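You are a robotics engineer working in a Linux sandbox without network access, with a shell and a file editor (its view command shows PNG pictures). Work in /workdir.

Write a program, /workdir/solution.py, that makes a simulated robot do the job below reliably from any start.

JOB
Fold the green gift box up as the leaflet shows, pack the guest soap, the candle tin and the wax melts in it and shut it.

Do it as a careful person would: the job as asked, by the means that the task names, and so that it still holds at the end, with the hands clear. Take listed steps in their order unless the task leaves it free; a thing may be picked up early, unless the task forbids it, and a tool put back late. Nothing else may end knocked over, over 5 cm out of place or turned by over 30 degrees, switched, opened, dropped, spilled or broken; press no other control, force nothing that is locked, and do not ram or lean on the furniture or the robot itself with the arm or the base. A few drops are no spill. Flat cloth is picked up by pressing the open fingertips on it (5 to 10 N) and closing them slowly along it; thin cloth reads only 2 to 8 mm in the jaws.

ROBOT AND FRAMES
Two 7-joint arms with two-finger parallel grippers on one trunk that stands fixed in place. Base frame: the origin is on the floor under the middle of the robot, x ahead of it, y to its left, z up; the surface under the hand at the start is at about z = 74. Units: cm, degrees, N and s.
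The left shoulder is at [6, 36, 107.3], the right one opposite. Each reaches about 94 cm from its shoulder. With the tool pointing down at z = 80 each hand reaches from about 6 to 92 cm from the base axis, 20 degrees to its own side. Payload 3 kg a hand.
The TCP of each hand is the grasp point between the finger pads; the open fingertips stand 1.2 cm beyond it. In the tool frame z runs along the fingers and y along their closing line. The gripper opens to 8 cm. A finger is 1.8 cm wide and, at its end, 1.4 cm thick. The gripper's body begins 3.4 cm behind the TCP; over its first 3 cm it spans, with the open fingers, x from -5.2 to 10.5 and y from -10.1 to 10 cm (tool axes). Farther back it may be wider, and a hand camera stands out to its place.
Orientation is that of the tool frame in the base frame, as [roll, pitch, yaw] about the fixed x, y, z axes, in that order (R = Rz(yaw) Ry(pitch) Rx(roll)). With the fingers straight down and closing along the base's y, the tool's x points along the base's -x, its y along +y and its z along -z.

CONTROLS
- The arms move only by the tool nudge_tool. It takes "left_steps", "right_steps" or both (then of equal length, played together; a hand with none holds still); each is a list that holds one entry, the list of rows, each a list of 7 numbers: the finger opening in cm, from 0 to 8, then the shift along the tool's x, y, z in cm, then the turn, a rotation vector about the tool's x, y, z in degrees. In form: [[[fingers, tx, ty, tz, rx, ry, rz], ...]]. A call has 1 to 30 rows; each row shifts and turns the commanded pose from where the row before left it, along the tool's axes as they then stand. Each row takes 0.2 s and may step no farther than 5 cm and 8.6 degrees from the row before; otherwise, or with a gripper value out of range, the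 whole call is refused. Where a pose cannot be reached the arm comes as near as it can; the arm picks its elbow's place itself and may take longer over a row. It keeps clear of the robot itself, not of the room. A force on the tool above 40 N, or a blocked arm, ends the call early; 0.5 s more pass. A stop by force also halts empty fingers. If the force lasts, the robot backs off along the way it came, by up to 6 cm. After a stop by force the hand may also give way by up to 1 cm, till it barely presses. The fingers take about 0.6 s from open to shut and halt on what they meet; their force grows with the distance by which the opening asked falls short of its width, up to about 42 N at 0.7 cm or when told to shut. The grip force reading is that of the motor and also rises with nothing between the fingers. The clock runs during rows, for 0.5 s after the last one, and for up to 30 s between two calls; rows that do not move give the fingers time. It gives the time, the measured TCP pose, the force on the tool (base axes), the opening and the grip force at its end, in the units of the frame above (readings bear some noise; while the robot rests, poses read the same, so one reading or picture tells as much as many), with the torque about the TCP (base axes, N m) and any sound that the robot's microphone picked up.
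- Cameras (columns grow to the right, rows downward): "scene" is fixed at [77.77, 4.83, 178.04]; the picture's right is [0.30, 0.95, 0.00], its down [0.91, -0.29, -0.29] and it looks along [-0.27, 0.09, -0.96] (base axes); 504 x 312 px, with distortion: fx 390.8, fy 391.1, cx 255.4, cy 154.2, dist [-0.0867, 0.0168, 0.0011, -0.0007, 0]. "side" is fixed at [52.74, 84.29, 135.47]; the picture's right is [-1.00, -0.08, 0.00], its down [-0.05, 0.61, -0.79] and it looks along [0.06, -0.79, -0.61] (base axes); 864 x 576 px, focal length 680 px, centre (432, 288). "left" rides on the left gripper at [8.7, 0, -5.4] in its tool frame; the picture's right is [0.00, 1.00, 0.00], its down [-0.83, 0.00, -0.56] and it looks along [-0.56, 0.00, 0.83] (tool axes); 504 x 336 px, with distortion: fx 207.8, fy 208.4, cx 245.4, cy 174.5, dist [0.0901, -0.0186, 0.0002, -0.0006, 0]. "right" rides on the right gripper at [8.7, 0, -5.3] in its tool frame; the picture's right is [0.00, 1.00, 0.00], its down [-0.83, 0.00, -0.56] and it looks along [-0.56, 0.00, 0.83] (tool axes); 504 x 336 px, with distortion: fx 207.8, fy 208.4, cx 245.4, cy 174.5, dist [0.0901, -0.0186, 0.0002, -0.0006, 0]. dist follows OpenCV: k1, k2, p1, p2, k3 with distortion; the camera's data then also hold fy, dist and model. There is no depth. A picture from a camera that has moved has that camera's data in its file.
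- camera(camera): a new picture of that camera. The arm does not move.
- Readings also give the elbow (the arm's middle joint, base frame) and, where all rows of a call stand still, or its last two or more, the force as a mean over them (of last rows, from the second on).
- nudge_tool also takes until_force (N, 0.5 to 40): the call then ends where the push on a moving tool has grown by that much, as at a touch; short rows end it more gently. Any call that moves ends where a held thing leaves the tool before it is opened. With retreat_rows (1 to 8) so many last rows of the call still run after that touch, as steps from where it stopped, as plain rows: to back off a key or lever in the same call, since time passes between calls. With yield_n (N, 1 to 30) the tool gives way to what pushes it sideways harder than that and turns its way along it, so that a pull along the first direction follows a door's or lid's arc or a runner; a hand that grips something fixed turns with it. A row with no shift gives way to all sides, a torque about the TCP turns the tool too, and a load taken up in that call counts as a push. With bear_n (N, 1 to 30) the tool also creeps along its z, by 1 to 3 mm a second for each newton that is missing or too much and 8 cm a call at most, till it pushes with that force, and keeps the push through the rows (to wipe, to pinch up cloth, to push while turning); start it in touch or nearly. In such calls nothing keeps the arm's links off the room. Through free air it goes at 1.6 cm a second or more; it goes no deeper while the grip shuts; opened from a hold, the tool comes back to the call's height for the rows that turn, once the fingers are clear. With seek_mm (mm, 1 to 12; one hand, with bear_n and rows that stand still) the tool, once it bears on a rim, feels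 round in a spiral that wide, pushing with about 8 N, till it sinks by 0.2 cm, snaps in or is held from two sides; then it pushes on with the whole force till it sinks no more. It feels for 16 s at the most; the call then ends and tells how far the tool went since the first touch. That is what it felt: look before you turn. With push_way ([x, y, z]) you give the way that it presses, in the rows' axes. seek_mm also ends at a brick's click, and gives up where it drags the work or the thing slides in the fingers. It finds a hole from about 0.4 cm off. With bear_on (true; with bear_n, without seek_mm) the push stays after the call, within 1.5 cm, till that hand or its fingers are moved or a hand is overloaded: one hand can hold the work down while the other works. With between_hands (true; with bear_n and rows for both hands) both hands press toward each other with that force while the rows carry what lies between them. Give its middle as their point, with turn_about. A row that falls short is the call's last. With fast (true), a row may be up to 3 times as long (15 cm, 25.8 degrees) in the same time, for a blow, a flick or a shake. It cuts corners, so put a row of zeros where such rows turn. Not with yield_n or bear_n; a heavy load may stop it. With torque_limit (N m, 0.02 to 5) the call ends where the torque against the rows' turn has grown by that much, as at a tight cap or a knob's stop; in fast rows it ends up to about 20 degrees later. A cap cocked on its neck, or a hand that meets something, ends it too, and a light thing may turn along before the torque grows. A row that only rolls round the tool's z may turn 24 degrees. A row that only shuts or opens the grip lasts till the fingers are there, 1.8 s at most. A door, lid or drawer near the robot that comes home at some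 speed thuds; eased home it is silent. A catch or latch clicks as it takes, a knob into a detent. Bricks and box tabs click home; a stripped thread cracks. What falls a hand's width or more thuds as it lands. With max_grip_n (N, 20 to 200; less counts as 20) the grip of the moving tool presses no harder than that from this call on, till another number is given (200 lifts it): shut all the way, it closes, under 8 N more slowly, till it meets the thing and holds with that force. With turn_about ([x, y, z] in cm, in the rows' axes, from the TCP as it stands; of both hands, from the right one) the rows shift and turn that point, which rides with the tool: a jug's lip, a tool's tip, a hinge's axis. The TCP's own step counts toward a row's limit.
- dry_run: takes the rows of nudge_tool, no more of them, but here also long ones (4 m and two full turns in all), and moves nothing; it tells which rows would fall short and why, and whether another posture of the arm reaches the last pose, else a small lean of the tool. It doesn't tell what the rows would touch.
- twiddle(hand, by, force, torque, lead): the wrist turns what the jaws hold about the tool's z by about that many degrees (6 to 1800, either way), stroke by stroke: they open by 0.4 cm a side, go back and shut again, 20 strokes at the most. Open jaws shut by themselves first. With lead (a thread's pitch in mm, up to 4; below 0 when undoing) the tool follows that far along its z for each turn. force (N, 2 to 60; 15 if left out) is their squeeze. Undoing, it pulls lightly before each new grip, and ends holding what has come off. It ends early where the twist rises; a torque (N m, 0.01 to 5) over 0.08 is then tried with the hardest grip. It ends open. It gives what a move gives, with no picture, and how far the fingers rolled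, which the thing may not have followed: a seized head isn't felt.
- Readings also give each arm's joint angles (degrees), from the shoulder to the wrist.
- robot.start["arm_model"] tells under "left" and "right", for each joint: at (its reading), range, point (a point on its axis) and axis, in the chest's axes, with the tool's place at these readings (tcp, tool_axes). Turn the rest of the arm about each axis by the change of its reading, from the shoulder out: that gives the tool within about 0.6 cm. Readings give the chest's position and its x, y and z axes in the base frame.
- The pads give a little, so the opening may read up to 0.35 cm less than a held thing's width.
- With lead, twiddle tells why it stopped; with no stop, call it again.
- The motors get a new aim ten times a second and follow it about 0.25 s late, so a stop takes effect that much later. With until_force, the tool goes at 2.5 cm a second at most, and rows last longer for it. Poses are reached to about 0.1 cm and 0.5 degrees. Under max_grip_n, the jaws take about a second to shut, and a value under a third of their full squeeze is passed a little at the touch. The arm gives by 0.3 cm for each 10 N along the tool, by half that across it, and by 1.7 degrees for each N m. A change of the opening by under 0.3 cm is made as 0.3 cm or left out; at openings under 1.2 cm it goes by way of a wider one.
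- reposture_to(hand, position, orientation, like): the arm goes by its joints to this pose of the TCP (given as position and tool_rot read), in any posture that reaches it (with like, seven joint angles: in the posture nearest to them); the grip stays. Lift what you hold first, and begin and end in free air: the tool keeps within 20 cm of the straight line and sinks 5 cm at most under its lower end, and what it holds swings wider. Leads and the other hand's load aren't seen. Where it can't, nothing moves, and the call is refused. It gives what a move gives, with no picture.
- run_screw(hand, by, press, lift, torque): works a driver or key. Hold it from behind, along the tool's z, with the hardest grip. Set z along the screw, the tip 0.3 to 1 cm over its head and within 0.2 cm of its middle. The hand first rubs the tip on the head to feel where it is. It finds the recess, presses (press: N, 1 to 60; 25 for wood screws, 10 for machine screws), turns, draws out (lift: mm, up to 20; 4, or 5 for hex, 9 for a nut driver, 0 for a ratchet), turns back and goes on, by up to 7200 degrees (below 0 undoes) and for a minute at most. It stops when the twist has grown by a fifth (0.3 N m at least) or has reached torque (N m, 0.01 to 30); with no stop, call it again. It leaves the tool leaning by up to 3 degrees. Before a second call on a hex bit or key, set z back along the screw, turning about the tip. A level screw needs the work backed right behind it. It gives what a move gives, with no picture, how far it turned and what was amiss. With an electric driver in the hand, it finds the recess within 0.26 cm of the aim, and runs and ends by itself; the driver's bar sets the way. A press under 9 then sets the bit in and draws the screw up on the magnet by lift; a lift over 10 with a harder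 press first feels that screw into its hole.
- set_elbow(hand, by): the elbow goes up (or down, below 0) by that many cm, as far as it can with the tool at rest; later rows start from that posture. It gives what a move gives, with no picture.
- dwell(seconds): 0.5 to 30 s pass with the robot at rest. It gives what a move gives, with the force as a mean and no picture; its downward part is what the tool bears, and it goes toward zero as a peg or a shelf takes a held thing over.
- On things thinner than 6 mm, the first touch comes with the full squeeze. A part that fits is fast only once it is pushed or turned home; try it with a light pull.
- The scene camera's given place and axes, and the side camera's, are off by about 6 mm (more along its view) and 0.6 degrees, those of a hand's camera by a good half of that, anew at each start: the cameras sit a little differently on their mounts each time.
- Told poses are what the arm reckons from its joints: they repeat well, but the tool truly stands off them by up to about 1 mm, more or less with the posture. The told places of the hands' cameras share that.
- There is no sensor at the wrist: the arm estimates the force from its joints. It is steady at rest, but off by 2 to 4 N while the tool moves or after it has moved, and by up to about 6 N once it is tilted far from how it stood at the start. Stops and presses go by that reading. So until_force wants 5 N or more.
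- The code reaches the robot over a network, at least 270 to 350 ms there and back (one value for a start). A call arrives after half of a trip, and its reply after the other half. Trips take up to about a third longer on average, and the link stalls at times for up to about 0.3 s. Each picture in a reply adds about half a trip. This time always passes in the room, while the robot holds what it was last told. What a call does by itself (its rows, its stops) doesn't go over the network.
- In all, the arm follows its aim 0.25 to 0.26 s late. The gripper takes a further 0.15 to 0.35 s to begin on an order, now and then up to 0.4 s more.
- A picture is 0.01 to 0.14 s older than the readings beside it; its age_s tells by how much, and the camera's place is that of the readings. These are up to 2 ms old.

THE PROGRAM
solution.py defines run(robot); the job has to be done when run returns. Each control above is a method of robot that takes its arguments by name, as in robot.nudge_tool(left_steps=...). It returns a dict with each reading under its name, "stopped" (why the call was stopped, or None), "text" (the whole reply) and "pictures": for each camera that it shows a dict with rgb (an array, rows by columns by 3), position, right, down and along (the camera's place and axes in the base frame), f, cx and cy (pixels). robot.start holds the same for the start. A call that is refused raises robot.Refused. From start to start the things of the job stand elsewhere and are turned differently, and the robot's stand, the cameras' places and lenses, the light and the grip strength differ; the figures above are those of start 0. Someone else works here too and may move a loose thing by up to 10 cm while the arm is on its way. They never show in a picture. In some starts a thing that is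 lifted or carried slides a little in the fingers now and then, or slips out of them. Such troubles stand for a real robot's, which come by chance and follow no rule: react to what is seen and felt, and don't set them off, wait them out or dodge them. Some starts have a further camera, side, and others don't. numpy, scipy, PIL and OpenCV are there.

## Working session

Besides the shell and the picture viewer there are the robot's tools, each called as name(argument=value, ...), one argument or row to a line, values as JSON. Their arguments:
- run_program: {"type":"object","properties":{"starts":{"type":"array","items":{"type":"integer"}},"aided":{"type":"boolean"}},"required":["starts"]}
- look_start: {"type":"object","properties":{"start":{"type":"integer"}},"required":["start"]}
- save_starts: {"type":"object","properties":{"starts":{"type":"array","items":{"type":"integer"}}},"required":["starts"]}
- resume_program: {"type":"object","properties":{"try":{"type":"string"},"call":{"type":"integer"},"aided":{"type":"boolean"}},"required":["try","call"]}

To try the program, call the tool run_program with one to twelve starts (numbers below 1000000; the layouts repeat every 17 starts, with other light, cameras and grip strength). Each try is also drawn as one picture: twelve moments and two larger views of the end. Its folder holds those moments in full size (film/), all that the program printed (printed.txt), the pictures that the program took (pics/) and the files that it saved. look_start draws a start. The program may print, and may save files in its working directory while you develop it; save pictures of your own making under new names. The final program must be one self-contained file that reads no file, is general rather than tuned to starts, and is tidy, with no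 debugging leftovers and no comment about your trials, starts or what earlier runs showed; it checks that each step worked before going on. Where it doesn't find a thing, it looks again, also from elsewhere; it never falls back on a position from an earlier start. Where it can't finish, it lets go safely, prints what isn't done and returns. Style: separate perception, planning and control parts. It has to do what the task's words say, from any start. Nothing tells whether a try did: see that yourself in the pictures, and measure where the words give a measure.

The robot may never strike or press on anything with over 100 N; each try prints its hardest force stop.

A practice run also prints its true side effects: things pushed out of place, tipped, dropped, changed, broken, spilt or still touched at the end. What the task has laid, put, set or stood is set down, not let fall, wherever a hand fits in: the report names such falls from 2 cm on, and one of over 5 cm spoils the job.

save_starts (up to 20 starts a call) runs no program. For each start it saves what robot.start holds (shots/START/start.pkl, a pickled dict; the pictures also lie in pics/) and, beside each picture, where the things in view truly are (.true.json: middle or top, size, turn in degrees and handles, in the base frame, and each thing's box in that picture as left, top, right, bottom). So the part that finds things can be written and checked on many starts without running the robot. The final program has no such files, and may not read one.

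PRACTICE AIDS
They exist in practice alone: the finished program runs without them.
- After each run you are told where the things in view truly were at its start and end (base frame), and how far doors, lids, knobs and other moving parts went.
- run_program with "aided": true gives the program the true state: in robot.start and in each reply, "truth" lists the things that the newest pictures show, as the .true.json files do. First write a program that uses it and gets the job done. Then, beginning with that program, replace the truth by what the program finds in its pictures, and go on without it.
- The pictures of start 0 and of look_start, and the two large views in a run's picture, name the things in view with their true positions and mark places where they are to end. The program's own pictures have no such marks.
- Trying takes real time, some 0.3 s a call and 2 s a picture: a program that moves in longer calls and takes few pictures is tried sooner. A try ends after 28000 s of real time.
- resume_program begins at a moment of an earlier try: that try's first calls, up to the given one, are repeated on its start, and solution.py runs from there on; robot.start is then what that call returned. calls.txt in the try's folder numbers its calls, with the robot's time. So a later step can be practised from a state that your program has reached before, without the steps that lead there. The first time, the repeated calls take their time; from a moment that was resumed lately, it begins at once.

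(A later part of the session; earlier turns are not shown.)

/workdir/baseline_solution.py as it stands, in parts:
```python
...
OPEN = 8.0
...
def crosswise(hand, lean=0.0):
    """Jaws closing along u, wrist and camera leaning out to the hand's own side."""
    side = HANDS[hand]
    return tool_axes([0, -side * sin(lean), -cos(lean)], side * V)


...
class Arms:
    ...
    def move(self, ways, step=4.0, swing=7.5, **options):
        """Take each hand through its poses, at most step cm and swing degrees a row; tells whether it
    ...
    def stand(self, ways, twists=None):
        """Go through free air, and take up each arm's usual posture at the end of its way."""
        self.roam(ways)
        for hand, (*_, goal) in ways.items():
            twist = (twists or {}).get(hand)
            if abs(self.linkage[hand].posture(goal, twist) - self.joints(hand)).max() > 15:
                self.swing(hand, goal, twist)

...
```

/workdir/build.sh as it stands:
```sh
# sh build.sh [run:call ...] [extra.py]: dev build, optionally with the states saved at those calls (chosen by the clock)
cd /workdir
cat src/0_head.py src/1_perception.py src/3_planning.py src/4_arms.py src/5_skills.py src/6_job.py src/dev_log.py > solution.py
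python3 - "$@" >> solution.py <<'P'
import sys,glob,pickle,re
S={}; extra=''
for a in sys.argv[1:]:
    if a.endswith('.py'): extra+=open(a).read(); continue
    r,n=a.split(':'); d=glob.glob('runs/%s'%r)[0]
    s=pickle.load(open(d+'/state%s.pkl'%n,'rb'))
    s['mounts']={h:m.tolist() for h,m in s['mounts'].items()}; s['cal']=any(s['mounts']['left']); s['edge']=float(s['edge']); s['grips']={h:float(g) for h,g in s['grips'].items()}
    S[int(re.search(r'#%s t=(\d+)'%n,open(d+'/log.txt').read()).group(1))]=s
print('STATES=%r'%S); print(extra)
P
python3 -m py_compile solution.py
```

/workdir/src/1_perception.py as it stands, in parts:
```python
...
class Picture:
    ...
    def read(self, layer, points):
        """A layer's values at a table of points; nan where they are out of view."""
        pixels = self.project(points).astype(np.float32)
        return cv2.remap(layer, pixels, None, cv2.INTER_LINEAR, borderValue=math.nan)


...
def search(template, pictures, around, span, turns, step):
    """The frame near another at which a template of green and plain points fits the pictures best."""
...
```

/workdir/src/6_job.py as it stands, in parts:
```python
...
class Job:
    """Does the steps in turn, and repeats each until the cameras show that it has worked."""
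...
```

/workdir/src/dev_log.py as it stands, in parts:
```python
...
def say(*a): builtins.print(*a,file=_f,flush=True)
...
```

```bash
cd /workdir && cat src/dev_log.py; grep -n "== raise the back" runs/104_start3/log.txt; sed -n '/== raise the back wall/,/== fold the wings in 1/p' runs/104_start3/log.txt | sed -E 's/\. /,/g; s/  +/ /g; s/\[ /[/g; s/\.\]/]/g; s/ \]/]/g' | cut -c1-260
```

```text
import builtins, pickle, time, traceback
np.set_printoptions(precision=2, suppress=True, linewidth=200)
_f=open('log.txt','w'); _q=open('q.txt','w'); TRUTH={}; DEV={'n':0,'arms':None,'job':None,'pics':[]}
NAMES={'right side':'far side','left side':'near side','lid flap':'flap','right lid wing':'far wing','left lid wing':'near wing','right front ear':'far front ear','left front ear':'near front ear','right back ear':'far back ear','left back ear':'near back ear'}
def _ab(k): return ''.join(w[0] for w in k.split()).upper().replace('FW','Fw' if k=='far wing' else 'FW').replace('NW','Nw')
def _note(r):
    t=r.get('truth')
    if t:
        for x in (t['things'] if isinstance(t,dict) else t):
            k=x['name'].replace('green gift box ',''); TRUTH[NAMES.get(k,k)]=dict(x,n=DEV['n'])
def true_box():
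    b=TRUTH['green gift box']; return Box(b['centre'][0],b['centre'][1],b['yaw'],{k:v['now'] for k,v in TRUTH.items() if 'now' in v and abs(v['now'])>2})
def say(*a): builtins.print(*a,file=_f,flush=True)
def _ang(d): return ' '.join('%s=%.0f'%(_ab(k),v) for k,v in sorted(d.items()) if abs(v)>0.4)
def log(tag,*more):
    a=DEV['arms']
    if 'green gift box' in TRUTH:
        B=true_box(); b=TRUTH['green gift box']
        tail=_ang({k:v['now'] for k,v in TRUTH.items() if 'now' in v and v['n']==DEV['n']})+f" {b['centre'][:2]} {b['yaw']} {b['tilt']}"
    else: B=DEV['job'].scene.box or Frame(0,0,0); tail=''
    say(tag,*more,*[f"{h[0]}{B.local(a.where(h))} F{np.round(B.R.T@a.force(h))} g{a.width(h):.1f}" for h in HANDS],tail,'#%d'%DEV['n'])
def seen(box,pics):
    t=''
    if 'green gift box' in TRUTH:
        T=true_box(); t='err %s %.1f '%((box.origin-T.origin)[:2],box.yaw-T.yaw)+_ang({k:box[k]-v['now'] for k,v in TRUTH.items() if 'now' in v and v['n']>=DEV['n']-2 and abs(box[k]-v['now'])>4})
    say('SEEN %.2f'%np.mean(agreement(box,pics)),box.origin[:2],'%.1f'%box.yaw,'LOCKED'*box.locked,_ang(box.angles),t,'#%d'%DEV['n'])
def seen_items(scene,sightings):
    o=[]
    for n,f in scene.items.items():
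        t=TRUTH.get(n); e='' if not t else ' e%.1f/%.0f'%(np.hypot(*(f.origin-t['centre'])[:2]),0 if ITEMS[n].round else wrapped(f.yaw-t['yaw'],180))
        o.append('%s%s%s %.0f%s'%(n[0],'*'*(n in sightings),scene.box.local(f.origin)[:2] if scene.inside(n) else f.origin[:2],f.yaw,e))
    say('ITEMS',*o,'#%d'%DEV['n'])
def stage(job,what,again):
    say('==',what,again,'#%d'%DEV['n'],'t=%.0f'%job.arms.readings['clock'])
    pickle.dump(dict(mounts=job.eyes.mounts,box=_box(job.scene.box),edge=job.scene.table_edge,leaflet=_fr(job.scene.leaflet),items={n:_fr(f) for n,f in job.scene.items.items()},clicks=job.arms.clicks,grips={h:p.grip for h,p in job.arms.aim.items()}),open('state%d.pkl'%DEV['n'],'wb'))
def _fr(f): return (*map(float,f.origin[:2]),f.yaw)
def _box(b): return (*_fr(b),{k:float(v) for k,v in b.angles.items()},b.locked)
class Spy:
    def __init__(s,robot):
        s._r=robot; s.start=dict(robot.start); s.Refused=robot.Refused; s.elbow=0
        if 'arm_model' not in s.start: s.start.update(MODEL)
        _note(s.start)
    def __getattr__(s,name):
        def call(**k):
            r=getattr(s._r,name)(**k); DEV['n']+=1; old={n:TRUTH[n]['centre'] for n in (*ITEMS,'green gift box') if n in TRUTH}; _note(r)
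            for n,c in old.items():
                d=np.array(TRUTH[n]['centre'])-c
                if np.linalg.norm(d)>2 and min(np.linalg.norm(DEV['arms'].where(h)-c) for h in HANDS)>9: say('MOVED',n,d,'#%d'%DEV['n'])
            if r.get('stopped') and 'as was asked' not in r['stopped']: say('STOP',r['stopped'][:200],'#%d'%DEV['n'])
            if r.get('heard'): say('HEARD',r['heard'],'#%d'%DEV['n'])
            e=r.get('right_elbow')
            if e: _q.write('%d %s %s %s\n'%(DEV['n'],name,*['%s e%s p%s'%(np.round(r[h+'_joint angles']).astype(int).tolist(),np.round(r[h+'_elbow']).astype(int).tolist(),np.round(r[h+'_position']).astype(int).tolist()) for h in HANDS])); _q.flush()
            if e and e[1]<-40 and e[1]<s.elbow-2: say('ELBOW',e,'#%d'%DEV['n'])
            if e: s.elbow=e[1]
            if name=='camera': pickle.dump(dict(camera=k['camera'],data=r['pictures'][k['camera']],truth={k:dict(v) for k,v in TRUTH.items()}),open('pic%d.pkl'%DEV['n'],'wb'))
            return r
        return call
_nud=Arms._nudge
def _n(s,paths,options):
    st=_nud(s,paths,options)
    for h in paths:
        if np.linalg.norm(s.pose(h).p-s.aim[h].p)>0.8 and np.linalg.norm(s.force(h))<8: say('OFF',h,s.pose(h).p-s.aim[h].p,np.array(s.joints(h)).round(),'#%d'%DEV['n'])
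    if st and 'out of reach' in st: say('SHORT',st[:200],'#%d'%DEV['n'])
    return st
Arms._nudge=_n
_job=Job.__init__
def _j(s,robot):
    _job(s,robot); DEV['job']=s; DEV['arms']=s.arms
    STATE=STATES[min(STATES,key=lambda t:abs(t-robot.start['clock']))] if STATES and robot.start['clock']>1 else None
    if STATE:
        c=s.scene; c.box=Box(*STATE['box']); c.table_edge=STATE['edge']; c.leaflet=Frame(*STATE['leaflet']); c.items={n:Frame(*f) for n,f in STATE['items'].items()}
        s.eyes.mounts={h:np.array(m) for h,m in STATE['mounts'].items()}; s.eyes.calibrated=STATE['cal']; s.arms.clicks=STATE['clicks']; s.eyes.survey=lambda *a:None
        for h,g in STATE['grips'].items(): s.arms.aim[h]=s.arms.aim[h]._replace(grip=g)
Job.__init__=_j
_run=run
def run(robot):
    t=time.time()
    try: _run(Spy(robot))
    except Exception: say(traceback.format_exc()); raise
    log('END t=%.0f real=%.0f'%(DEV['arms'].readings['clock'],time.time()-t))
MODEL={'arm_model': {'left': {'at': [26.3, 17.86, 4.78, 101.19, -1.69, 60.98, 31.65], 'range': [[-164.0, 164.0], [-99.0, 99.0], [-164.0, 164.0], [6.0, 174.0], [-164.0, 164.0], [-33.0, 179.0], [-209.0, 119.0]], 'point': [[6.0, 36.0, 0.0], [6.0, 36.0, 0.0], [14.69, 31.71, 30.08], [21.4, 27.62, 27.56], [53.52, 8.1, 16.16], [53.52, 8.1, 16.16], [61.02, 3.48, 5.47]], 'axis': [[0.0, 0.0, -1.0], [0.443, 0.8965, 0.0], [-0.2749, 0.1359, -0.9518], [0.5126, 0.8583, -0.0256], [-0.7446, 0.4591, 0.4846], [0.5249, 0.8511, 0.0002], [-0.0007, 0.0002, 1.0]], 'slides': [False, False, False, False, False, False, False], 'tcp': [61.02, 3.48, -4.53], 'tool_axes': [[-1.0, 0.0003, -0.0007], [0.0003, 1.0, -0.0002], [0.0007, -0.0002, -1.0]]}, 'right': {'at': [-18.23, -11.81, 0.48, 142.41, 0.11, 49.37, -17.89], 'range': [[-164.0, 164.0], [-99.0, 99.0], [-164.0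, 164.0], [6.0, 174.0], [-164.0, 164.0], [-33.0, 179.0], [-209.0, 119.0]], 'point': [[6.0, -36.0, 0.0], [6.0, -36.0, 0.0], [-0.15, -33.98, 30.93], [7.55, -36.44, 32.62], [40.42, -47.0, 13.9], [40.42, -47.0, 13.9], [48.8, -49.7, 3.21]], 'axis': [[0.0, 0.0, 1.0], [0.3128, 0.9498, 0.0], [-0.1945, 0.064, 0.9788], [0.3051, 0.9523, -0.0017], [0.7228, -0.2327, -0.6507], [0.3062, 0.952, -0.0003], [0.0006, -0.0005, -1.0]], 'slides': [False, False, False, False, False, False, False], 'tcp': [48.81, -49.71, -6.79], 'tool_axes': [[-1.0, -0.001, -0.0006], [-0.001, 1.0, -0.0005], [0.0006, -0.0005, -1.0]]}}, 'chest axes': [[1.0, 0.0, 0.0], [0.0, 1.0, 0.0], [0.0, 0.0, 1.0]], 'chest position': [0.0, -0.0, 107.32]}
110:== raise the back wall 0 #223 t=454
== raise the back wall 0 #223 t=454
front pinched l[5.17 21.51 22.97] F[-1, 0,-2] g8.0 r[0.12 -8.33 1.26] F[0,3,1] g0.9 FBE=84 FFE=90 FS=89 Fw=17 FW=90 IW=90 NBE=85 NFE=90 NS=89 WT=90 [58.0, 6.2] 0.0 0 #226
flap tipped l[2.1 28.85 3.01] F[1,6,2] g5.3 r[0.13 -8.31 1.28] F[-0,-3, 1] g0.9 FFE=90 FS=89 Fw=17 F=70 FW=90 IW=91 NFE=90 NS=89 Nw=18 WT=90 [58.0, 6.0] 0.0 0 #229
flap pinched l[2.1 30.94 2.3] F[-0, 5, 1] g0.3 r[0.12 -8.33 1.25] F[2,-3, 1] g0.9 FFE=90 FS=89 Fw=17 F=66 FW=90 IW=91 NFE=90 NS=89 Nw=18 WT=90 [58.0, 6.1] 0.0 0 #230
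led (66, 45) l[2.18 16.29 21.86] F[-1, 2,-0] g0.3 r[0.13 -8.44 1.27] F[1, 1,-1] g0.9 FFE=90 FS=89 Fw=17 F=40 FW=90 IW=91 L=21 NFE=90 NS=89 Nw=18 WT=90 [58.0, 6.3] 0.0 1 #231
led (26, 38) l[2.2 28.71 11.7] F[1,3,1] g0.3 r[0.1 -8.38 1.26] F[2,-2, 0] g0.9 FFE=90 FS=89 Fw=17 F=36 FW=90 IW=91 L=10 NFE=90 NS=89 Nw=18 WT=90 [58.0, 6.2] 0.0 0 #232
lid let go l[2.12 31.69 17.86] F[0, 1,-1] g5.0 r[0.12 -8.42 1.25] F[-0, 2, 2] g0.9 FBE=86 FFE=90 FS=89 F=36 FW=90 IW=91 L=6 NBE=86 NFE=90 NS=89 WT=90 [58.0, 6.3] 0.0 0 #233
behind l[0.2 29.16 2.81] F[1,1,0] g8.0 r[0.11 -8.42 1.25] F[0,2,1] g0.9 FFE=90 FS=89 Fw=17 F=36 FW=90 IW=91 L=5 NFE=90 NS=89 Nw=18 WT=90 [58.0, 6.3] 0.0 0 #236
back up l[0.15 7.68 16.99] F[1,2,0] g8.0 r[0.11 -8.43 1.25] F[1,-0,-0] g0.9 FFE=90 FS=89 Fw=17 F=36 FW=90 IW=91 L=20 NFE=90 NS=89 Nw=18 WT=90 [58.0, 6.3] 0.0 1 #238
back let go l[0.21 26.69 9.6] F[1,3,2] g8.0 r[0.11 -8.35 1.27] F[0,1,0] g0.9 FFE=90 FS=89 Fw=17 F=54 FW=90 IW=91 L=10 NFE=90 NS=89 Nw=18 WT=90 [58.0, 6.2] 0.0 0 #239
SEEN 0.87 [58.15 6.23] -0.0 LOCKED BW=32 FBE=90 Fw=18 F=32 NBE=88 Nw=18 err [0.15 -0.07] -0.0 L=-6 #246
ITEMS w*[64.11 -21.58] -2 e0.3/-1 c*[53.51 -34.08] 0 e0.3/0 g*[48.51 -24.08] 124 e0.1/0 #246
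== fold the wings in 0 #246 t=518
MOVED green gift box [0, 0.7 3.5] #251
lid down l[8.19 35.22 24.91] F[1,1,0] g8.0 r[-10.03 19.22 0.5] F[1,0,1] g5.4 BW=23 FBE=88 FS=89 Fw=17 F=36 IW=90 L=2 NBE=87 NFE=90 NS=89 Nw=18 [58.0, 7.0] 0.0 23 #251
over wing l[10.46 25.24 3.28] F[1, 2,-1] g5.4 r[-10.07 19.22 0.51] F[1,0,1] g5.4 BW=23 FBE=88 FS=89 Fw=17 F=36 IW=90 L=2 NBE=87 NFE=90 NS=89 Nw=18 [58.0, 7.0] 0.0 23 #252
bent l[2.34 25.27 1.49] F[3,3,4] g5.4 r[-8.74 19.38 0.55] F[-3, 1, 1] g5.5 BW=23 FBE=88 FS=89 Fw=164 F=36 IW=90 L=1 NBE=87 NFE=90 NS=89 Nw=19 [58.0, 7.0] 1.0 24 #255
short 0.00 l[2.34 25.26 1.48] F[3,3,4] g5.4 r[-8.74 19.38 0.55] F[-3, 1, 1] g5.5 BW=23 FBE=88 FS=89 Fw=164 F=36 IW=90 L=1 NBE=87 NFE=90 NS=89 Nw=19 [58.0, 7.0] 1.0 24 #256
SHORT right hand out of reach, approached as far as the arm can: row 16 (row 16: the arm would meet the other arm; short by 0.4 cm and 0.0 degrees) #259
SETBACK right hand out of reach, approached as far as the arm can: row 16 (row 16: the arm would meet the ot l[5.06 25.32 0.95] F[4, 3,-1] g5.5 r[-6.19 19.37 3.31] F[-3,-0, 0] g5.5 BW=23 FBE=88 FS=89 Fw=97 F=36 L=1 NBE=87 NFE=90 NS=89 Nw=74 WT=89 [59.3, 6.9] 2
SHORT right hand out of reach, approached as far as the arm can: row 1 (row 1: the arm would meet the other arm; short by 1.3 cm and 0.0 degrees) #260
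MOVED green gift box [2.4 1.3 1.1] #261
MOVED green gift box [0.2 4.4 -3.1] #262
SHORT right hand out of reach, approached as far as the arm can: row 3 (row 3: the arm would meet the other arm; short by 2.3 cm and 0.0 degrees) #262
MOVED green gift box [4.1 3.2 -1.8] #263
SEEN 0.84 [66.11 15.68] 19.4 LOCKED BW=31 FBE=88 Fw=98 F=16 NBE=87 Nw=20 err [0.11 -0.12] -0.6 Fw=7 F=-11 L=-5 Nw=-19 #268
ITEMS w*[64.1 -21.57] 0 e0.3/1 c*[53.5 -34.07] 0 e0.3/0 g*[48.5 -24.17] 124 e0.2/0 #268
== fold the wings in 1 #268 t=568
```

```bash
cd /workdir && diff src_bak2/5_skills.py src/5_skills.py | grep '^<' | cut -c3- ; diff src_bak2/6_job.py src/6_job.py | grep '^<' | cut -c3-; ls runs/104_start3 runs/104_start3/film
```

```text
def facing_flaps(arms, box, panel, hinge, width, middle, binding, twists=None):
    """Two panels across the blank from each other, with a hand brought over each."""
    flaps = [Flap(arms, box, name, hand, (side * hinge, middle + 2.3 * side), side * U, side * V, width, 24, 1, binding)
             for name, (hand, side) in zip(both(panel), HANDS.items())]
    return flaps
    return facing_flaps(arms, box, 'wing', WING_HINGE, WING, WING_MIDDLE, 20)
    return facing_flaps(arms, box, 'side', SIDE_HINGE, WALL, -2, 55, {'left': 60, 'right': 5})
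def lid_flap(arms, box):
    return Flap(arms, box, 'flap', 'left', (0, FLAP_HINGE), V, -U, FLAP)
def straddle(arms, flaps):
    """Put each hand's outer finger against the cut edge of its panel, scooped or standing."""
    def above(flap):
        out, up = (flap.width * cos(flap.start()) + 2.5, 6) if flap.standing else (flap.width + 1, 3)
        return [flap.pose(out, height, 0, flap.straddle) for height in (9, up)]
    arms.reach({f.hand: above(f) for f in flaps})
    arms.bear('right', 28, 1.6)
    log('seated')  #D
def crease_flap(arms, box, angle):
    flap = lid_flap(arms, box)
    straddle(arms, [flap])
    bend(arms, flap, angle)
    arms.move({'left': [flap.pose(3.4, 2.4, 0, flap.straddle)]}, step=1)
    log('flap creased')  #D


def lift_lid(arms, box, fold):
    """Lift the lid by its flap, which rests at the angle fold, to crease the back wall."""

    def jaws(rise, grip, beyond=0.0):
        def way(angle):
            return np.array([0, cos(angle), sin(angle)])
        at = END_HINGE * V + CARD / 2 * UP + (WALL + LID) * way(rise) + (2.2 + beyond) * way(rise + fold)
        return box.pose(at, lengthwise(rise + fold - 90), grip)
    arms.reach({'left': [jaws(0, 4.0, 4), jaws(0, 4.0)]}, step=1)
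    arms.grip('left', 0.0)
    log('flap pinched')  #D
    arms.move({'left': [jaws(rise, 0.0) for rise in range(4, 61, 4)]}, step=1.5)
    log('lifted')  #D
    arms.move({'left': [jaws(rise, 0.0) for rise in range(56, 23, -4)]}, step=1.5)
    arms.move({'left': [jaws(24, 4.0)] * 3 + [jaws(24, 4.0, 7)]})
    """Push the lid from behind until the back wall stands, and let it spring back."""
    arms.reach({'left': [behind_lid(box, 37, 20), behind_lid(box, 37, 5)]})
    arms.move({'left': [pushing_lid(box, rise) for rise in range(10, 101, 5)]}, step=1.5)
    arms.move({'left': [pushing_lid(box, rise) for rise in range(95, 29, -5)]}, step=2)
def crease_back(arms, box):
    """Crease the lid's flap, lift the lid by it and crease the back wall; the front wall is held."""
    fold = box['flap']
    if fold < 45:
        crease_flap(arms, box, 120)
        fold = 62
    if box['back wall'] < 4:
        lift_lid(arms, box, fold)
    raise_back(arms, box)
    arms.move({'left': [behind_lid(box, 36, 12)]})
    Fold('stand the wings up', both('wing'), (90, 90), 5,
         lambda arms, box, again: bend_pair(arms, wings(arms, box), 164 + 2 * again, 85)),
         lambda arms, box, again: bend_pair(arms, sides(arms, box), 148 + 2 * again, 68)),
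        self.repeat('crease the back wall', lambda: scene.box['back wall'] >= 20,
                    lambda _: crease_back(arms, scene.box), lambda: scene.box.folded({'back wall': 33, 'flap': 61}))
runs/104_start3:
calls.txt
film
film.png
log.txt
pic10.pkl
pic100.pkl
pic11.pkl
pic119.pkl
pic120.pkl
pic139.pkl
pic140.pkl
pic15.pkl
pic16.pkl
pic161.pkl
pic162.pkl
pic180.pkl
pic181.pkl
pic19.pkl
pic192.pkl
pic193.pkl
pic22.pkl
pic222.pkl
pic223.pkl
pic24.pkl
pic245.pkl
pic246.pkl
pic26.pkl
pic267.pkl
pic268.pkl
pic40.pkl
pic41.pkl
pic53.pkl
pic54.pkl
pic7.pkl
pic76.pkl
pic77.pkl
pic8.pkl
pic99.pkl
pics
printed.txt
q.txt
solution.py
state0.pkl
state100.pkl
state120.pkl
state140.pkl
state16.pkl
state162.pkl
state181.pkl
state193.pkl
state223.pkl
state246.pkl
state268.pkl
state77.pkl

runs/104_start3/film:
00_0s.png
01_22s.png
02_46s.png
03_81s.png
04_105s.png
05_136s.png
06_173s.png
07_225s.png
08_285s.png
09_399s.png
10_502s.png
11_600s.png
```

```bash
cd /workdir && cat > dev/x_dry.py <<'E'

def dry(arms, ways):
    steps = {}
    for hand, way in ways.items():
        last, rows = arms.aim[hand], []
        for pose in way:
            twist = Rotation.from_matrix(last.R.T @ pose.R).as_rotvec(degrees=True)
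            rows.append([float(pose.grip), *(last.R.T @ (pose.p - last.p)).tolist(), *twist.tolist()]); last = pose
        steps[hand + '_steps'] = [rows]
    return arms.robot.dry_run(**steps)
def _do(self):
    arms, box = self.arms, self.scene.box
    arms.move({hand: [arms.aim[hand]._replace(R=box.R @ crosswise(hand, l))] for hand, l in (('left', 24), ('right', 0))})
    arms.stand({'left': [box.pose((8, 36, 25), crosswise('left', 24), OPEN)], 'right': [box.pose((-8, 14, 22), crosswise('right', 0), OPEN)]})
    first = True
    for ll, rl in ((24, 0), (30, 0), (24, 6)):
        for (ul, ur) in ((5, -2.3), (2.3, -8.7), (2.3, 0), (-2.3, 0), (-5, 0), (5, -6)):
            vs = np.arange(8, 24.1, 1.0)
            r = dry(arms, {'left': [box.pose((ul, 26, 1), crosswise('left', ll), 5.4)] * len(vs),
                           'right': [box.pose((ur, v, 1.5), crosswise('right', rl), 5.4) for v in vs]})
            t = r['text']
            if first: say(t[:900]); first = False
            m = re.search(r'row (\d+)[^;]*; short by ([\d.]+)', t)
            say('lean', ll, rl, 'u', ul, ur, 'gap', None if not m else 26 - vs[int(m.group(1)) - 1] + float(m.group(2)), t[:100].replace('\n', ' '))
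Job.do = _do
E
sh build.sh 104_start3:246 dev/x_dry.py
```

```text
(no output)
```

resume_program(
  try="104_start3",
  call=246,
  aided=true,
)

```text
start 3: the program ran to its end; ended at 532 s after 21 calls; force stops 0; side effects: none; picture: runs/105_start3/film.png
truly, at the start (base frame, cm): green gift box middle [65.1, 7.7, 74.1], turned -12.0 degrees; guest soap middle [53.3, -17.6, 75.1], turned -57.0 degrees; green gift box inside top [65.1, 7.8, 74.3], turned -12.0 degrees; candle tin middle [53.4, -33.8, 75.1], turned 172.0 degrees; wax melts middle [63.9, -21.4, 75.0], turned -1.0 degrees; green gift box left back ear middle [57.1, 20.8, 74.1], turned to 0.0 degrees (shut 90.0, open 0.0); green gift box left side middle [54.7, 9.9, 74.1], turned to -0.0 degrees (shut 90.0, open 0.0); green gift box back wall middle [67.5, 18.6, 74.1], turned to -0.0 degrees (shut 90.0, open 0.0); green gift box left lid wing middle [60.4, 31.4, 74.1], turned to 0.0 degrees (shut 90.0, open 0.0); green gift box lid middle [69.8, 29.0, 74.1], turned to 0.0 degrees (shut 90.0, open 0.0); green gift box left front ear middle [52.3, -1.1, 74.1], turned to -0.0 degrees (shut 90.0, open 0.0); green gift box right back ear middle [77.9, 16.3, 74.1], turned to 0.0 degrees (shut 90.0, open 0.0); green gift box front wall middle [62.7, -3.3, 74.1], turned to -0.0 degrees (shut 90.0, open 0.0); green gift box right side middle [75.5, 5.4, 74.1], turned to -0.0 degrees (shut 90.0, open 0.0); green gift box inner wall middle [61.5, -8.8, 74.1], turned to 0.0 degrees (shut 90.0, open 0.0); green gift box wall top middle [62.1, -6.0, 74.1], turned to -0.0 degrees (shut 90.0, open 0.0)
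truly, at the end (base frame, cm): green gift box middle [58.0, 6.3, 74.1], turned 0.0 degrees; guest soap middle [48.4, -24.0, 75.1], turned -56.0 degrees; green gift box inside top [58.0, 6.4, 74.3], turned 0.0 degrees; candle tin middle [53.4, -33.8, 75.1], turned 172.0 degrees; wax melts middle [63.9, -21.4, 75.0], turned -1.0 degrees; green gift box left lid wing middle [48.5, 26.1, 81.6], turned to 17.6 degrees (shut 90.0, open 0.0); green gift box lid flap middle [58.1, 33.7, 87.4], turned to 35.7 degrees (shut 90.0, open 0.0); green gift box lid middle [58.1, 26.2, 81.0], turned to 6.2 degrees (shut 90.0, open 0.0); green gift box left back ear middle [52.6, 14.7, 76.7], turned to 87.9 degrees (shut 90.0, open 0.0); green gift box back wall middle [58.0, 17.2, 75.3], turned to 27.4 degrees (shut 90.0, open 0.0); green gift box right lid wing middle [67.6, 26.1, 81.6], turned to 16.6 degrees (shut 90.0, open 0.0); green gift box left side middle [49.8, 6.3, 76.7], turned to 89.2 degrees (shut 90.0, open 0.0); green gift box right back ear middle [63.4, 14.6, 76.7], turned to 89.0 degrees (shut 90.0, open 0.0); green gift box right side middle [66.2, 6.2, 76.7], turned to 89.2 degrees (shut 90.0, open 0.0); green gift box wall top middle [57.9, -2.1, 79.2], turned to 88.8 degrees (shut 90.0, open 0.0); green gift box left front ear middle [52.7, -2.1, 76.7], turned to 89.6 degrees (shut 90.0, open 0.0)
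truly, parts that move: green gift box left back ear turns from 90 (shut) to 0 (open) degrees: 0 at the start, -8.9 to 171 on the way, 87.9 at the end; green gift box left side turns from 90 (shut) to 0 (open) degrees: -0 at the start, -0 to 141.3 on the way, 89.2 at the end; green gift box back wall turns from 90 (shut) to 0 (open) degrees: -0 at the start, -0.7 to 27.4 on the way, 27.4 at the end; green gift box left lid wing turns from 90 (shut) to 0 (open) degrees: 0 at the start, 0 to 42.6 on the way, 17.6 at the end; green gift box lid turns from 90 (shut) to 0 (open) degrees: 0 at the start, -0.5 to 20.9 on the way, 6.2 at the end; green gift box left front ear turns from 90 (shut) to 0 (open) degrees: -0 at the start, -8.8 to 167 on the way, 89.6 at the end; green gift box right back ear turns from 90 (shut) to 0 (open) degrees: 0 at the start, -17.1 to 166.9 on the way, 89 at the end; green gift box front wall turns from 90 (shut) to 0 (open) degrees: -0 at the start, -0.1 to 90.8 on the way, 89.4 at the end
The box is folded, packed and shut.
```

```bash
cd /workdir && cut -c1-200 runs/105_start3/log.txt
```

```text
right hand would fall short: row 10, 11, 12, 13, 14, 15, 16, 17 (row 10: the arm would meet the other arm; short by 0.8 cm and 0.0 degrees; no clear posture reaches the last pose from here)
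lean 24 0 u 5 -2.3 gap 9.8 right hand would fall short: row 10, 11, 12, 13, 14, 15, 16, 17 (row 10: the arm would meet the othe
lean 24 0 u 2.3 -8.7 gap 5.4 right hand would fall short: row 14, 15, 16, 17 (row 14: the arm would meet the other arm; short by 
lean 24 0 u 2.3 0 gap 11.9 right hand would fall short: row 8, 9, 10, 11, 12, 13, 14, 15, 16, 17 (row 8: the arm would meet the
lean 24 0 u -2.3 0 gap 11.6 right hand would fall short: row 8, 9, 10, 11, 12, 13, 14, 15, 16, 17 (row 8: the arm would meet the
lean 24 0 u -5 0 gap 10.8 right hand would fall short: row 9, 10, 11, 12, 13, 14, 15, 16, 17 (row 9: the arm would meet the ot
lean 24 0 u 5 -6 gap 5.6 right hand would fall short: row 14, 15, 16, 17 (row 14: the arm would meet the other arm; short by 
lean 30 0 u 5 -2.3 gap 6.0 right hand would fall short: row 14, 15, 16, 17 (row 14: the arm is stretched; short by 1.0 cm and 0
lean 30 0 u 2.3 -8.7 gap 2.8 right hand would fall short: row 17 (row 17: the arm would meet the other arm; short by 0.8 cm and 0
lean 30 0 u 2.3 0 gap 9.3 right hand would fall short: row 11, 12, 13, 14, 15, 16, 17 (row 11: the arm would meet the other ar
lean 30 0 u -2.3 0 gap 9.3 right hand would fall short: row 11, 12, 13, 14, 15, 16, 17 (row 11: the arm would meet the other ar
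lean 30 0 u -5 0 gap 8.6 right hand would fall short: row 11, 12, 13, 14, 15, 16, 17 (row 11: the arm would meet the other ar
lean 30 0 u 5 -6 gap 2.8 right hand would fall short: row 17 (row 17: the arm is stretched; short by 0.8 cm and 0.0 degrees; 
lean 24 6 u 5 -2.3 gap 7.1 right hand would fall short: row 13, 14, 15, 16, 17 (row 13: the arm would meet the other arm; short
lean 24 6 u 2.3 -8.7 gap 3.0 right hand would fall short: row 17 (row 17: the arm would meet the other arm; short by 1.0 cm and 0
lean 24 6 u 2.3 0 gap 9.5 right hand would fall short: row 10, 11, 12, 13, 14, 15, 16, 17 (row 10: the arm would meet the othe
lean 24 6 u -2.3 0 gap 9.1 right hand would fall short: row 11, 12, 13, 14, 15, 16, 17 (row 11: the arm would meet the other ar
lean 24 6 u -5 0 gap 8.1 right hand would fall short: row 12, 13, 14, 15, 16, 17 (row 12: the arm would meet the other arm; s
lean 24 6 u 5 -6 gap 3.2 right hand would fall short: row 17 (row 17: the arm would meet the other arm; short by 1.2 cm and 0
END t=526 real=14 l[ 8.2  35.93 24.99] F[0. 1. 1.] g8.0 r[-7.89 13.96 22.01] F[1. 1. 1.] g8.0 BW=27 FBE=89 FS=89 Fw=17 F=36 L=6 NBE=88 NFE=90 NS=89 Nw=18 WT=89 [58.0, 6.3] 0.0 0 #21
```

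```bash
cd /workdir && python3 - <<'E'
s=open('dev/x_dry.py').read()
s=s.replace("((24, 0), (30, 0), (24, 6))","((24, 24), (28, 24), (30, 20), (28, 16))").replace("((5, -2.3), (2.3, -8.7), (2.3, 0), (-2.3, 0), (-5, 0), (5, -6))","((5, -2.3), (2.3, -8.7), (2.3, -5), (5, -6))").replace("np.arange(8, 24.1, 1.0)","np.arange(19, 28.1, 0.5)").replace("t[:100]","t[-130:-60]")
s=s.replace("(('left', 24), ('right', 0))","(('left', 24), ('right', 24))").replace("crosswise('right', 0)","crosswise('right', 24)")
open('dev/x_dry.py','w').write(s)
E
sh build.sh 104_start3:246 dev/x_dry.py
```

```text
(no output)
```

resume_program(
  try="104_start3",
  call=246,
)

```text
start 3: the program ran to its end; ended at 532 s after 19 calls; force stops 0; side effects: none; picture: runs/106_start3/film.png
truly, at the start (base frame, cm): green gift box middle [65.1, 7.7, 74.1], turned -12.0 degrees; guest soap middle [53.3, -17.6, 75.1], turned -57.0 degrees; green gift box inside top [65.1, 7.8, 74.3], turned -12.0 degrees; candle tin middle [53.4, -33.8, 75.1], turned 172.0 degrees; wax melts middle [63.9, -21.4, 75.0], turned -1.0 degrees; green gift box left back ear middle [57.1, 20.8, 74.1], turned to 0.0 degrees (shut 90.0, open 0.0); green gift box left side middle [54.7, 9.9, 74.1], turned to -0.0 degrees (shut 90.0, open 0.0); green gift box back wall middle [67.5, 18.6, 74.1], turned to -0.0 degrees (shut 90.0, open 0.0); green gift box left lid wing middle [60.4, 31.4, 74.1], turned to 0.0 degrees (shut 90.0, open 0.0); green gift box lid middle [69.8, 29.0, 74.1], turned to 0.0 degrees (shut 90.0, open 0.0); green gift box left front ear middle [52.3, -1.1, 74.1], turned to -0.0 degrees (shut 90.0, open 0.0); green gift box right back ear middle [77.9, 16.3, 74.1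], turned to 0.0 degrees (shut 90.0, open 0.0); green gift box front wall middle [62.7, -3.3, 74.1], turned to -0.0 degrees (shut 90.0, open 0.0); green gift box right side middle [75.5, 5.4, 74.1], turned to -0.0 degrees (shut 90.0, open 0.0); green gift box inner wall middle [61.5, -8.8, 74.1], turned to 0.0 degrees (shut 90.0, open 0.0); green gift box wall top middle [62.1, -6.0, 74.1], turned to -0.0 degrees (shut 90.0, open 0.0)
truly, at the end (base frame, cm): green gift box middle [58.0, 6.3, 74.1], turned 0.0 degrees; guest soap middle [48.4, -24.0, 75.1], turned -56.0 degrees; green gift box inside top [58.0, 6.4, 74.3], turned 0.0 degrees; candle tin middle [53.4, -33.8, 75.1], turned 172.0 degrees; wax melts middle [63.9, -21.4, 75.0], turned -1.0 degrees; green gift box left lid wing middle [48.5, 26.1, 81.6], turned to 17.6 degrees (shut 90.0, open 0.0); green gift box lid flap middle [58.1, 33.7, 87.4], turned to 35.7 degrees (shut 90.0, open 0.0); green gift box lid middle [58.1, 26.2, 81.0], turned to 6.2 degrees (shut 90.0, open 0.0); green gift box left back ear middle [52.6, 14.7, 76.7], turned to 87.9 degrees (shut 90.0, open 0.0); green gift box back wall middle [58.0, 17.2, 75.3], turned to 27.4 degrees (shut 90.0, open 0.0); green gift box right lid wing middle [67.6, 26.1, 81.6], turned to 16.6 degrees (shut 90.0, open 0.0); green gift box left side middle [49.8, 6.3, 76.7], turned to 89.2 degrees (shut 90.0, open 0.0); green gift box right back ear middle [63.4, 14.6, 76.7], turned to 89.0 degrees (shut 90.0, open 0.0); green gift box right side middle [66.2, 6.2, 76.7], turned to 89.2 degrees (shut 90.0, open 0.0); green gift box wall top middle [57.9, -2.1, 79.2], turned to 88.8 degrees (shut 90.0, open 0.0); green gift box inner wall middle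 [57.9, -1.7, 76.7], turned to 90.3 degrees (shut 90.0, open 0.0)
truly, parts that move: green gift box left back ear turns from 90 (shut) to 0 (open) degrees: 0 at the start, 0 to 87.9 on the way, 87.9 at the end; green gift box left side turns from 90 (shut) to 0 (open) degrees: -0 at the start, -0 to 89.2 on the way, 89.2 at the end; green gift box back wall turns from 90 (shut) to 0 (open) degrees: -0 at the start, -0 to 27.4 on the way, 27.4 at the end; green gift box left lid wing turns from 90 (shut) to 0 (open) degrees: 0 at the start, 0 to 17.6 on the way, 17.6 at the end; green gift box lid turns from 90 (shut) to 0 (open) degrees: 0 at the start, 0 to 6.2 on the way, 6.2 at the end; green gift box left front ear turns from 90 (shut) to 0 (open) degrees: -0 at the start, -0 to -0 on the way, -0 at the end; green gift box right back ear turns from 90 (shut) to 0 (open) degrees: 0 at the start, 0 to 89 on the way, 89 at the end; green gift box front wall turns from 90 (shut) to 0 (open) degrees: -0 at the start, -0 to 89.4 on the way, 89.4 at the end
The box is folded, packed and shut.
```

```bash
cd /workdir && cut -c1-160 runs/106_start3/log.txt
```

```text
right hand would fall short: row 17, 18, 19 (row 17: the arm would meet the other arm; short by 0.7 cm and 0.0 degrees; no clear posture reaches the last pose f
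lean 24 24 u 5 -2.3 gap -0.30000000000000004 , 19 (row 17: the arm would meet the other arm; short by 0.7 cm and 0.
lean 24 24 u 2.3 -8.7 gap None 
lean 24 24 u 2.3 -5 gap -0.7 , 19 (row 17: the arm would meet the other arm; short by 0.3 cm and 0.
lean 24 24 u 5 -6 gap None 
lean 28 24 u 5 -2.3 gap -1.6 ll short: row 19 (row 19: the arm is stretched; short by 0.4 cm and 0.
lean 28 24 u 2.3 -8.7 gap None 
lean 28 24 u 2.3 -5 gap None 
lean 28 24 u 5 -6 gap None 
lean 30 20 u 5 -2.3 gap -0.7 : row 17, 18, 19 (row 17: the arm is stretched; short by 0.3 cm and 0.
lean 30 20 u 2.3 -8.7 gap None 
lean 30 20 u 2.3 -5 gap None 
lean 30 20 u 5 -6 gap None 
lean 28 16 u 5 -2.3 gap 0.5 , 16, 17, 18, 19 (row 15: the arm is stretched; short by 0.5 cm and 0.
lean 28 16 u 2.3 -8.7 gap None 
lean 28 16 u 2.3 -5 gap 0.4 , 19 (row 15: the arm would meet the other arm; short by 0.4 cm and 0.
lean 28 16 u 5 -6 gap None 
END t=527 real=10 l[ 8.02 36.02 24.99] F[-1.  0.  0.] g8.0 r[-8.07 14.02 22.03] F[0. 2. 1.] g8.0  #19
```

```bash
cd /workdir && for d in runs/9[5-9]_start* runs/10[0-4]_start*; do f=$d/log.txt; [ -f $f ] && grep -q "bring the blank\|break the creases of the wings" $f && echo "$(basename $d) first: $(grep -B3 -m1 'break the creases of the wings' $f | grep SEEN | tail -1 | awk '{print $3,$4,$5,$6}' | cut -c1-22) locked: $(grep -m1 'SEEN.*LOCKED' $f | sed 's/LOCKED.*//' | cut -c11-)"; done; grep -E "^(==|SEEN)" runs/104_start13/log.txt | cut -c1-60
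```

```text
102_start1 first: [57.32 4.07] -13.1 err locked: [53.13  4.88] -1.6 
102_start13 first: [46.39 10.02] -7.1 err locked: [45.43  3.47] 0.3 
102_start3 first: [65.24 7.63] -12.3 err locked: [59.25  5.79] 1.8 
102_start6 first: [58.1 -4.9] -2.5 err locked: [52.37  5.1 ] 3.0 
102_start7 first: [60.34 12.13] 6.8 err locked: [55.78  7.19] 5.3 
102_start9 first: [66.35 14.56] 1.8 err locked: [63.51  6.57] 3.6 
104_start13 first: [46.4 10.01] -7.0 err locked: [44.67  3.56] 0.0 
104_start3 first: [65.23 7.65] -12.3 err locked: [58.12  6.14] -0.2 
== measure how the cameras sit 0 #0 t=0
SEEN 0.93 [46.25  9.95] -6.8   err [-0.15 -0.05] 0.2  #6
SEEN 0.98 [46.4  10.01] -7.0   err [-0.    0.01] 0.0  #14
== break the creases of the wings 0 #14 t=22
== bring the blank within reach 0 #14 t=22
== find the items and clear them out of the way 0 #14 t=22
SEEN 0.98 [46.4  10.02] -7.0   err [-0.    0.02] 0.0  #57
SEEN 0.98 [44.05  3.7 ] -3.9   err [-0.05 -0.  ] 0.1  #69
SEEN 0.98 [44.71  3.48] -2.7  Fw=18 Nw=18 err [0.01 0.08] 0.
== break the creases of the sides 0 #92 t=167
SEEN 0.98 [44.38  3.26] -1.9  FS=18 Fw=18 NS=18 Nw=18 err [-
== stand the sides up 0 #116 t=214
SEEN 0.94 [44.39  3.3 ] 0.1  FS=79 Fw=18 NS=76 Nw=18 err [-0
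== turn the back ears in 0 #135 t=267
SEEN 0.95 [44.51  3.3 ] -0.1  FBE=89 FS=77 Fw=18 NBE=89 NS=7
== turn the front ears in 0 #155 t=314
SEEN 0.93 [44.56  3.3 ] -0.0  FBE=89 FFE=89 FS=77 Fw=18 NBE=
== break the creases of the flap and the inner wall 0 #174 t
SEEN 0.94 [44.63  3.11] -0.1  FBE=89 FFE=89 FS=77 Fw=18 F=19
== crease the front wall 0 #195 t=393
SEEN 0.93 [44.63  3.11] -0.1  FBE=89 FFE=89 FS=78 Fw=18 F=19
== lock the front wall 0 #208 t=424
SEEN 0.95 [44.67  3.56] 0.0 LOCKED FBE=88 Fw=18 F=19 NBE=88 
== raise the back wall 0 #238 t=489
SEEN 0.93 [44.67  3.64] 0.4 LOCKED BW=31 FBE=90 Fw=18 F=159 
== fold the wings in 0 #262 t=558
SEEN 0.81 [46.34  4.36] 4.5 LOCKED BW=20 FBE=88 Fw=85 F=46 N
== fold the wings in 1 #286 t=620
SEEN 0.66 [48.36  5.61] 2.6 LOCKED BW=20 FBE=87 Fw=81 F=52 N
== fold the wings in 2 #303 t=662
SEEN 0.85 [50.9   5.66] 8.2 LOCKED BW=20 FBE=88 Fw=85 F=47 N
```

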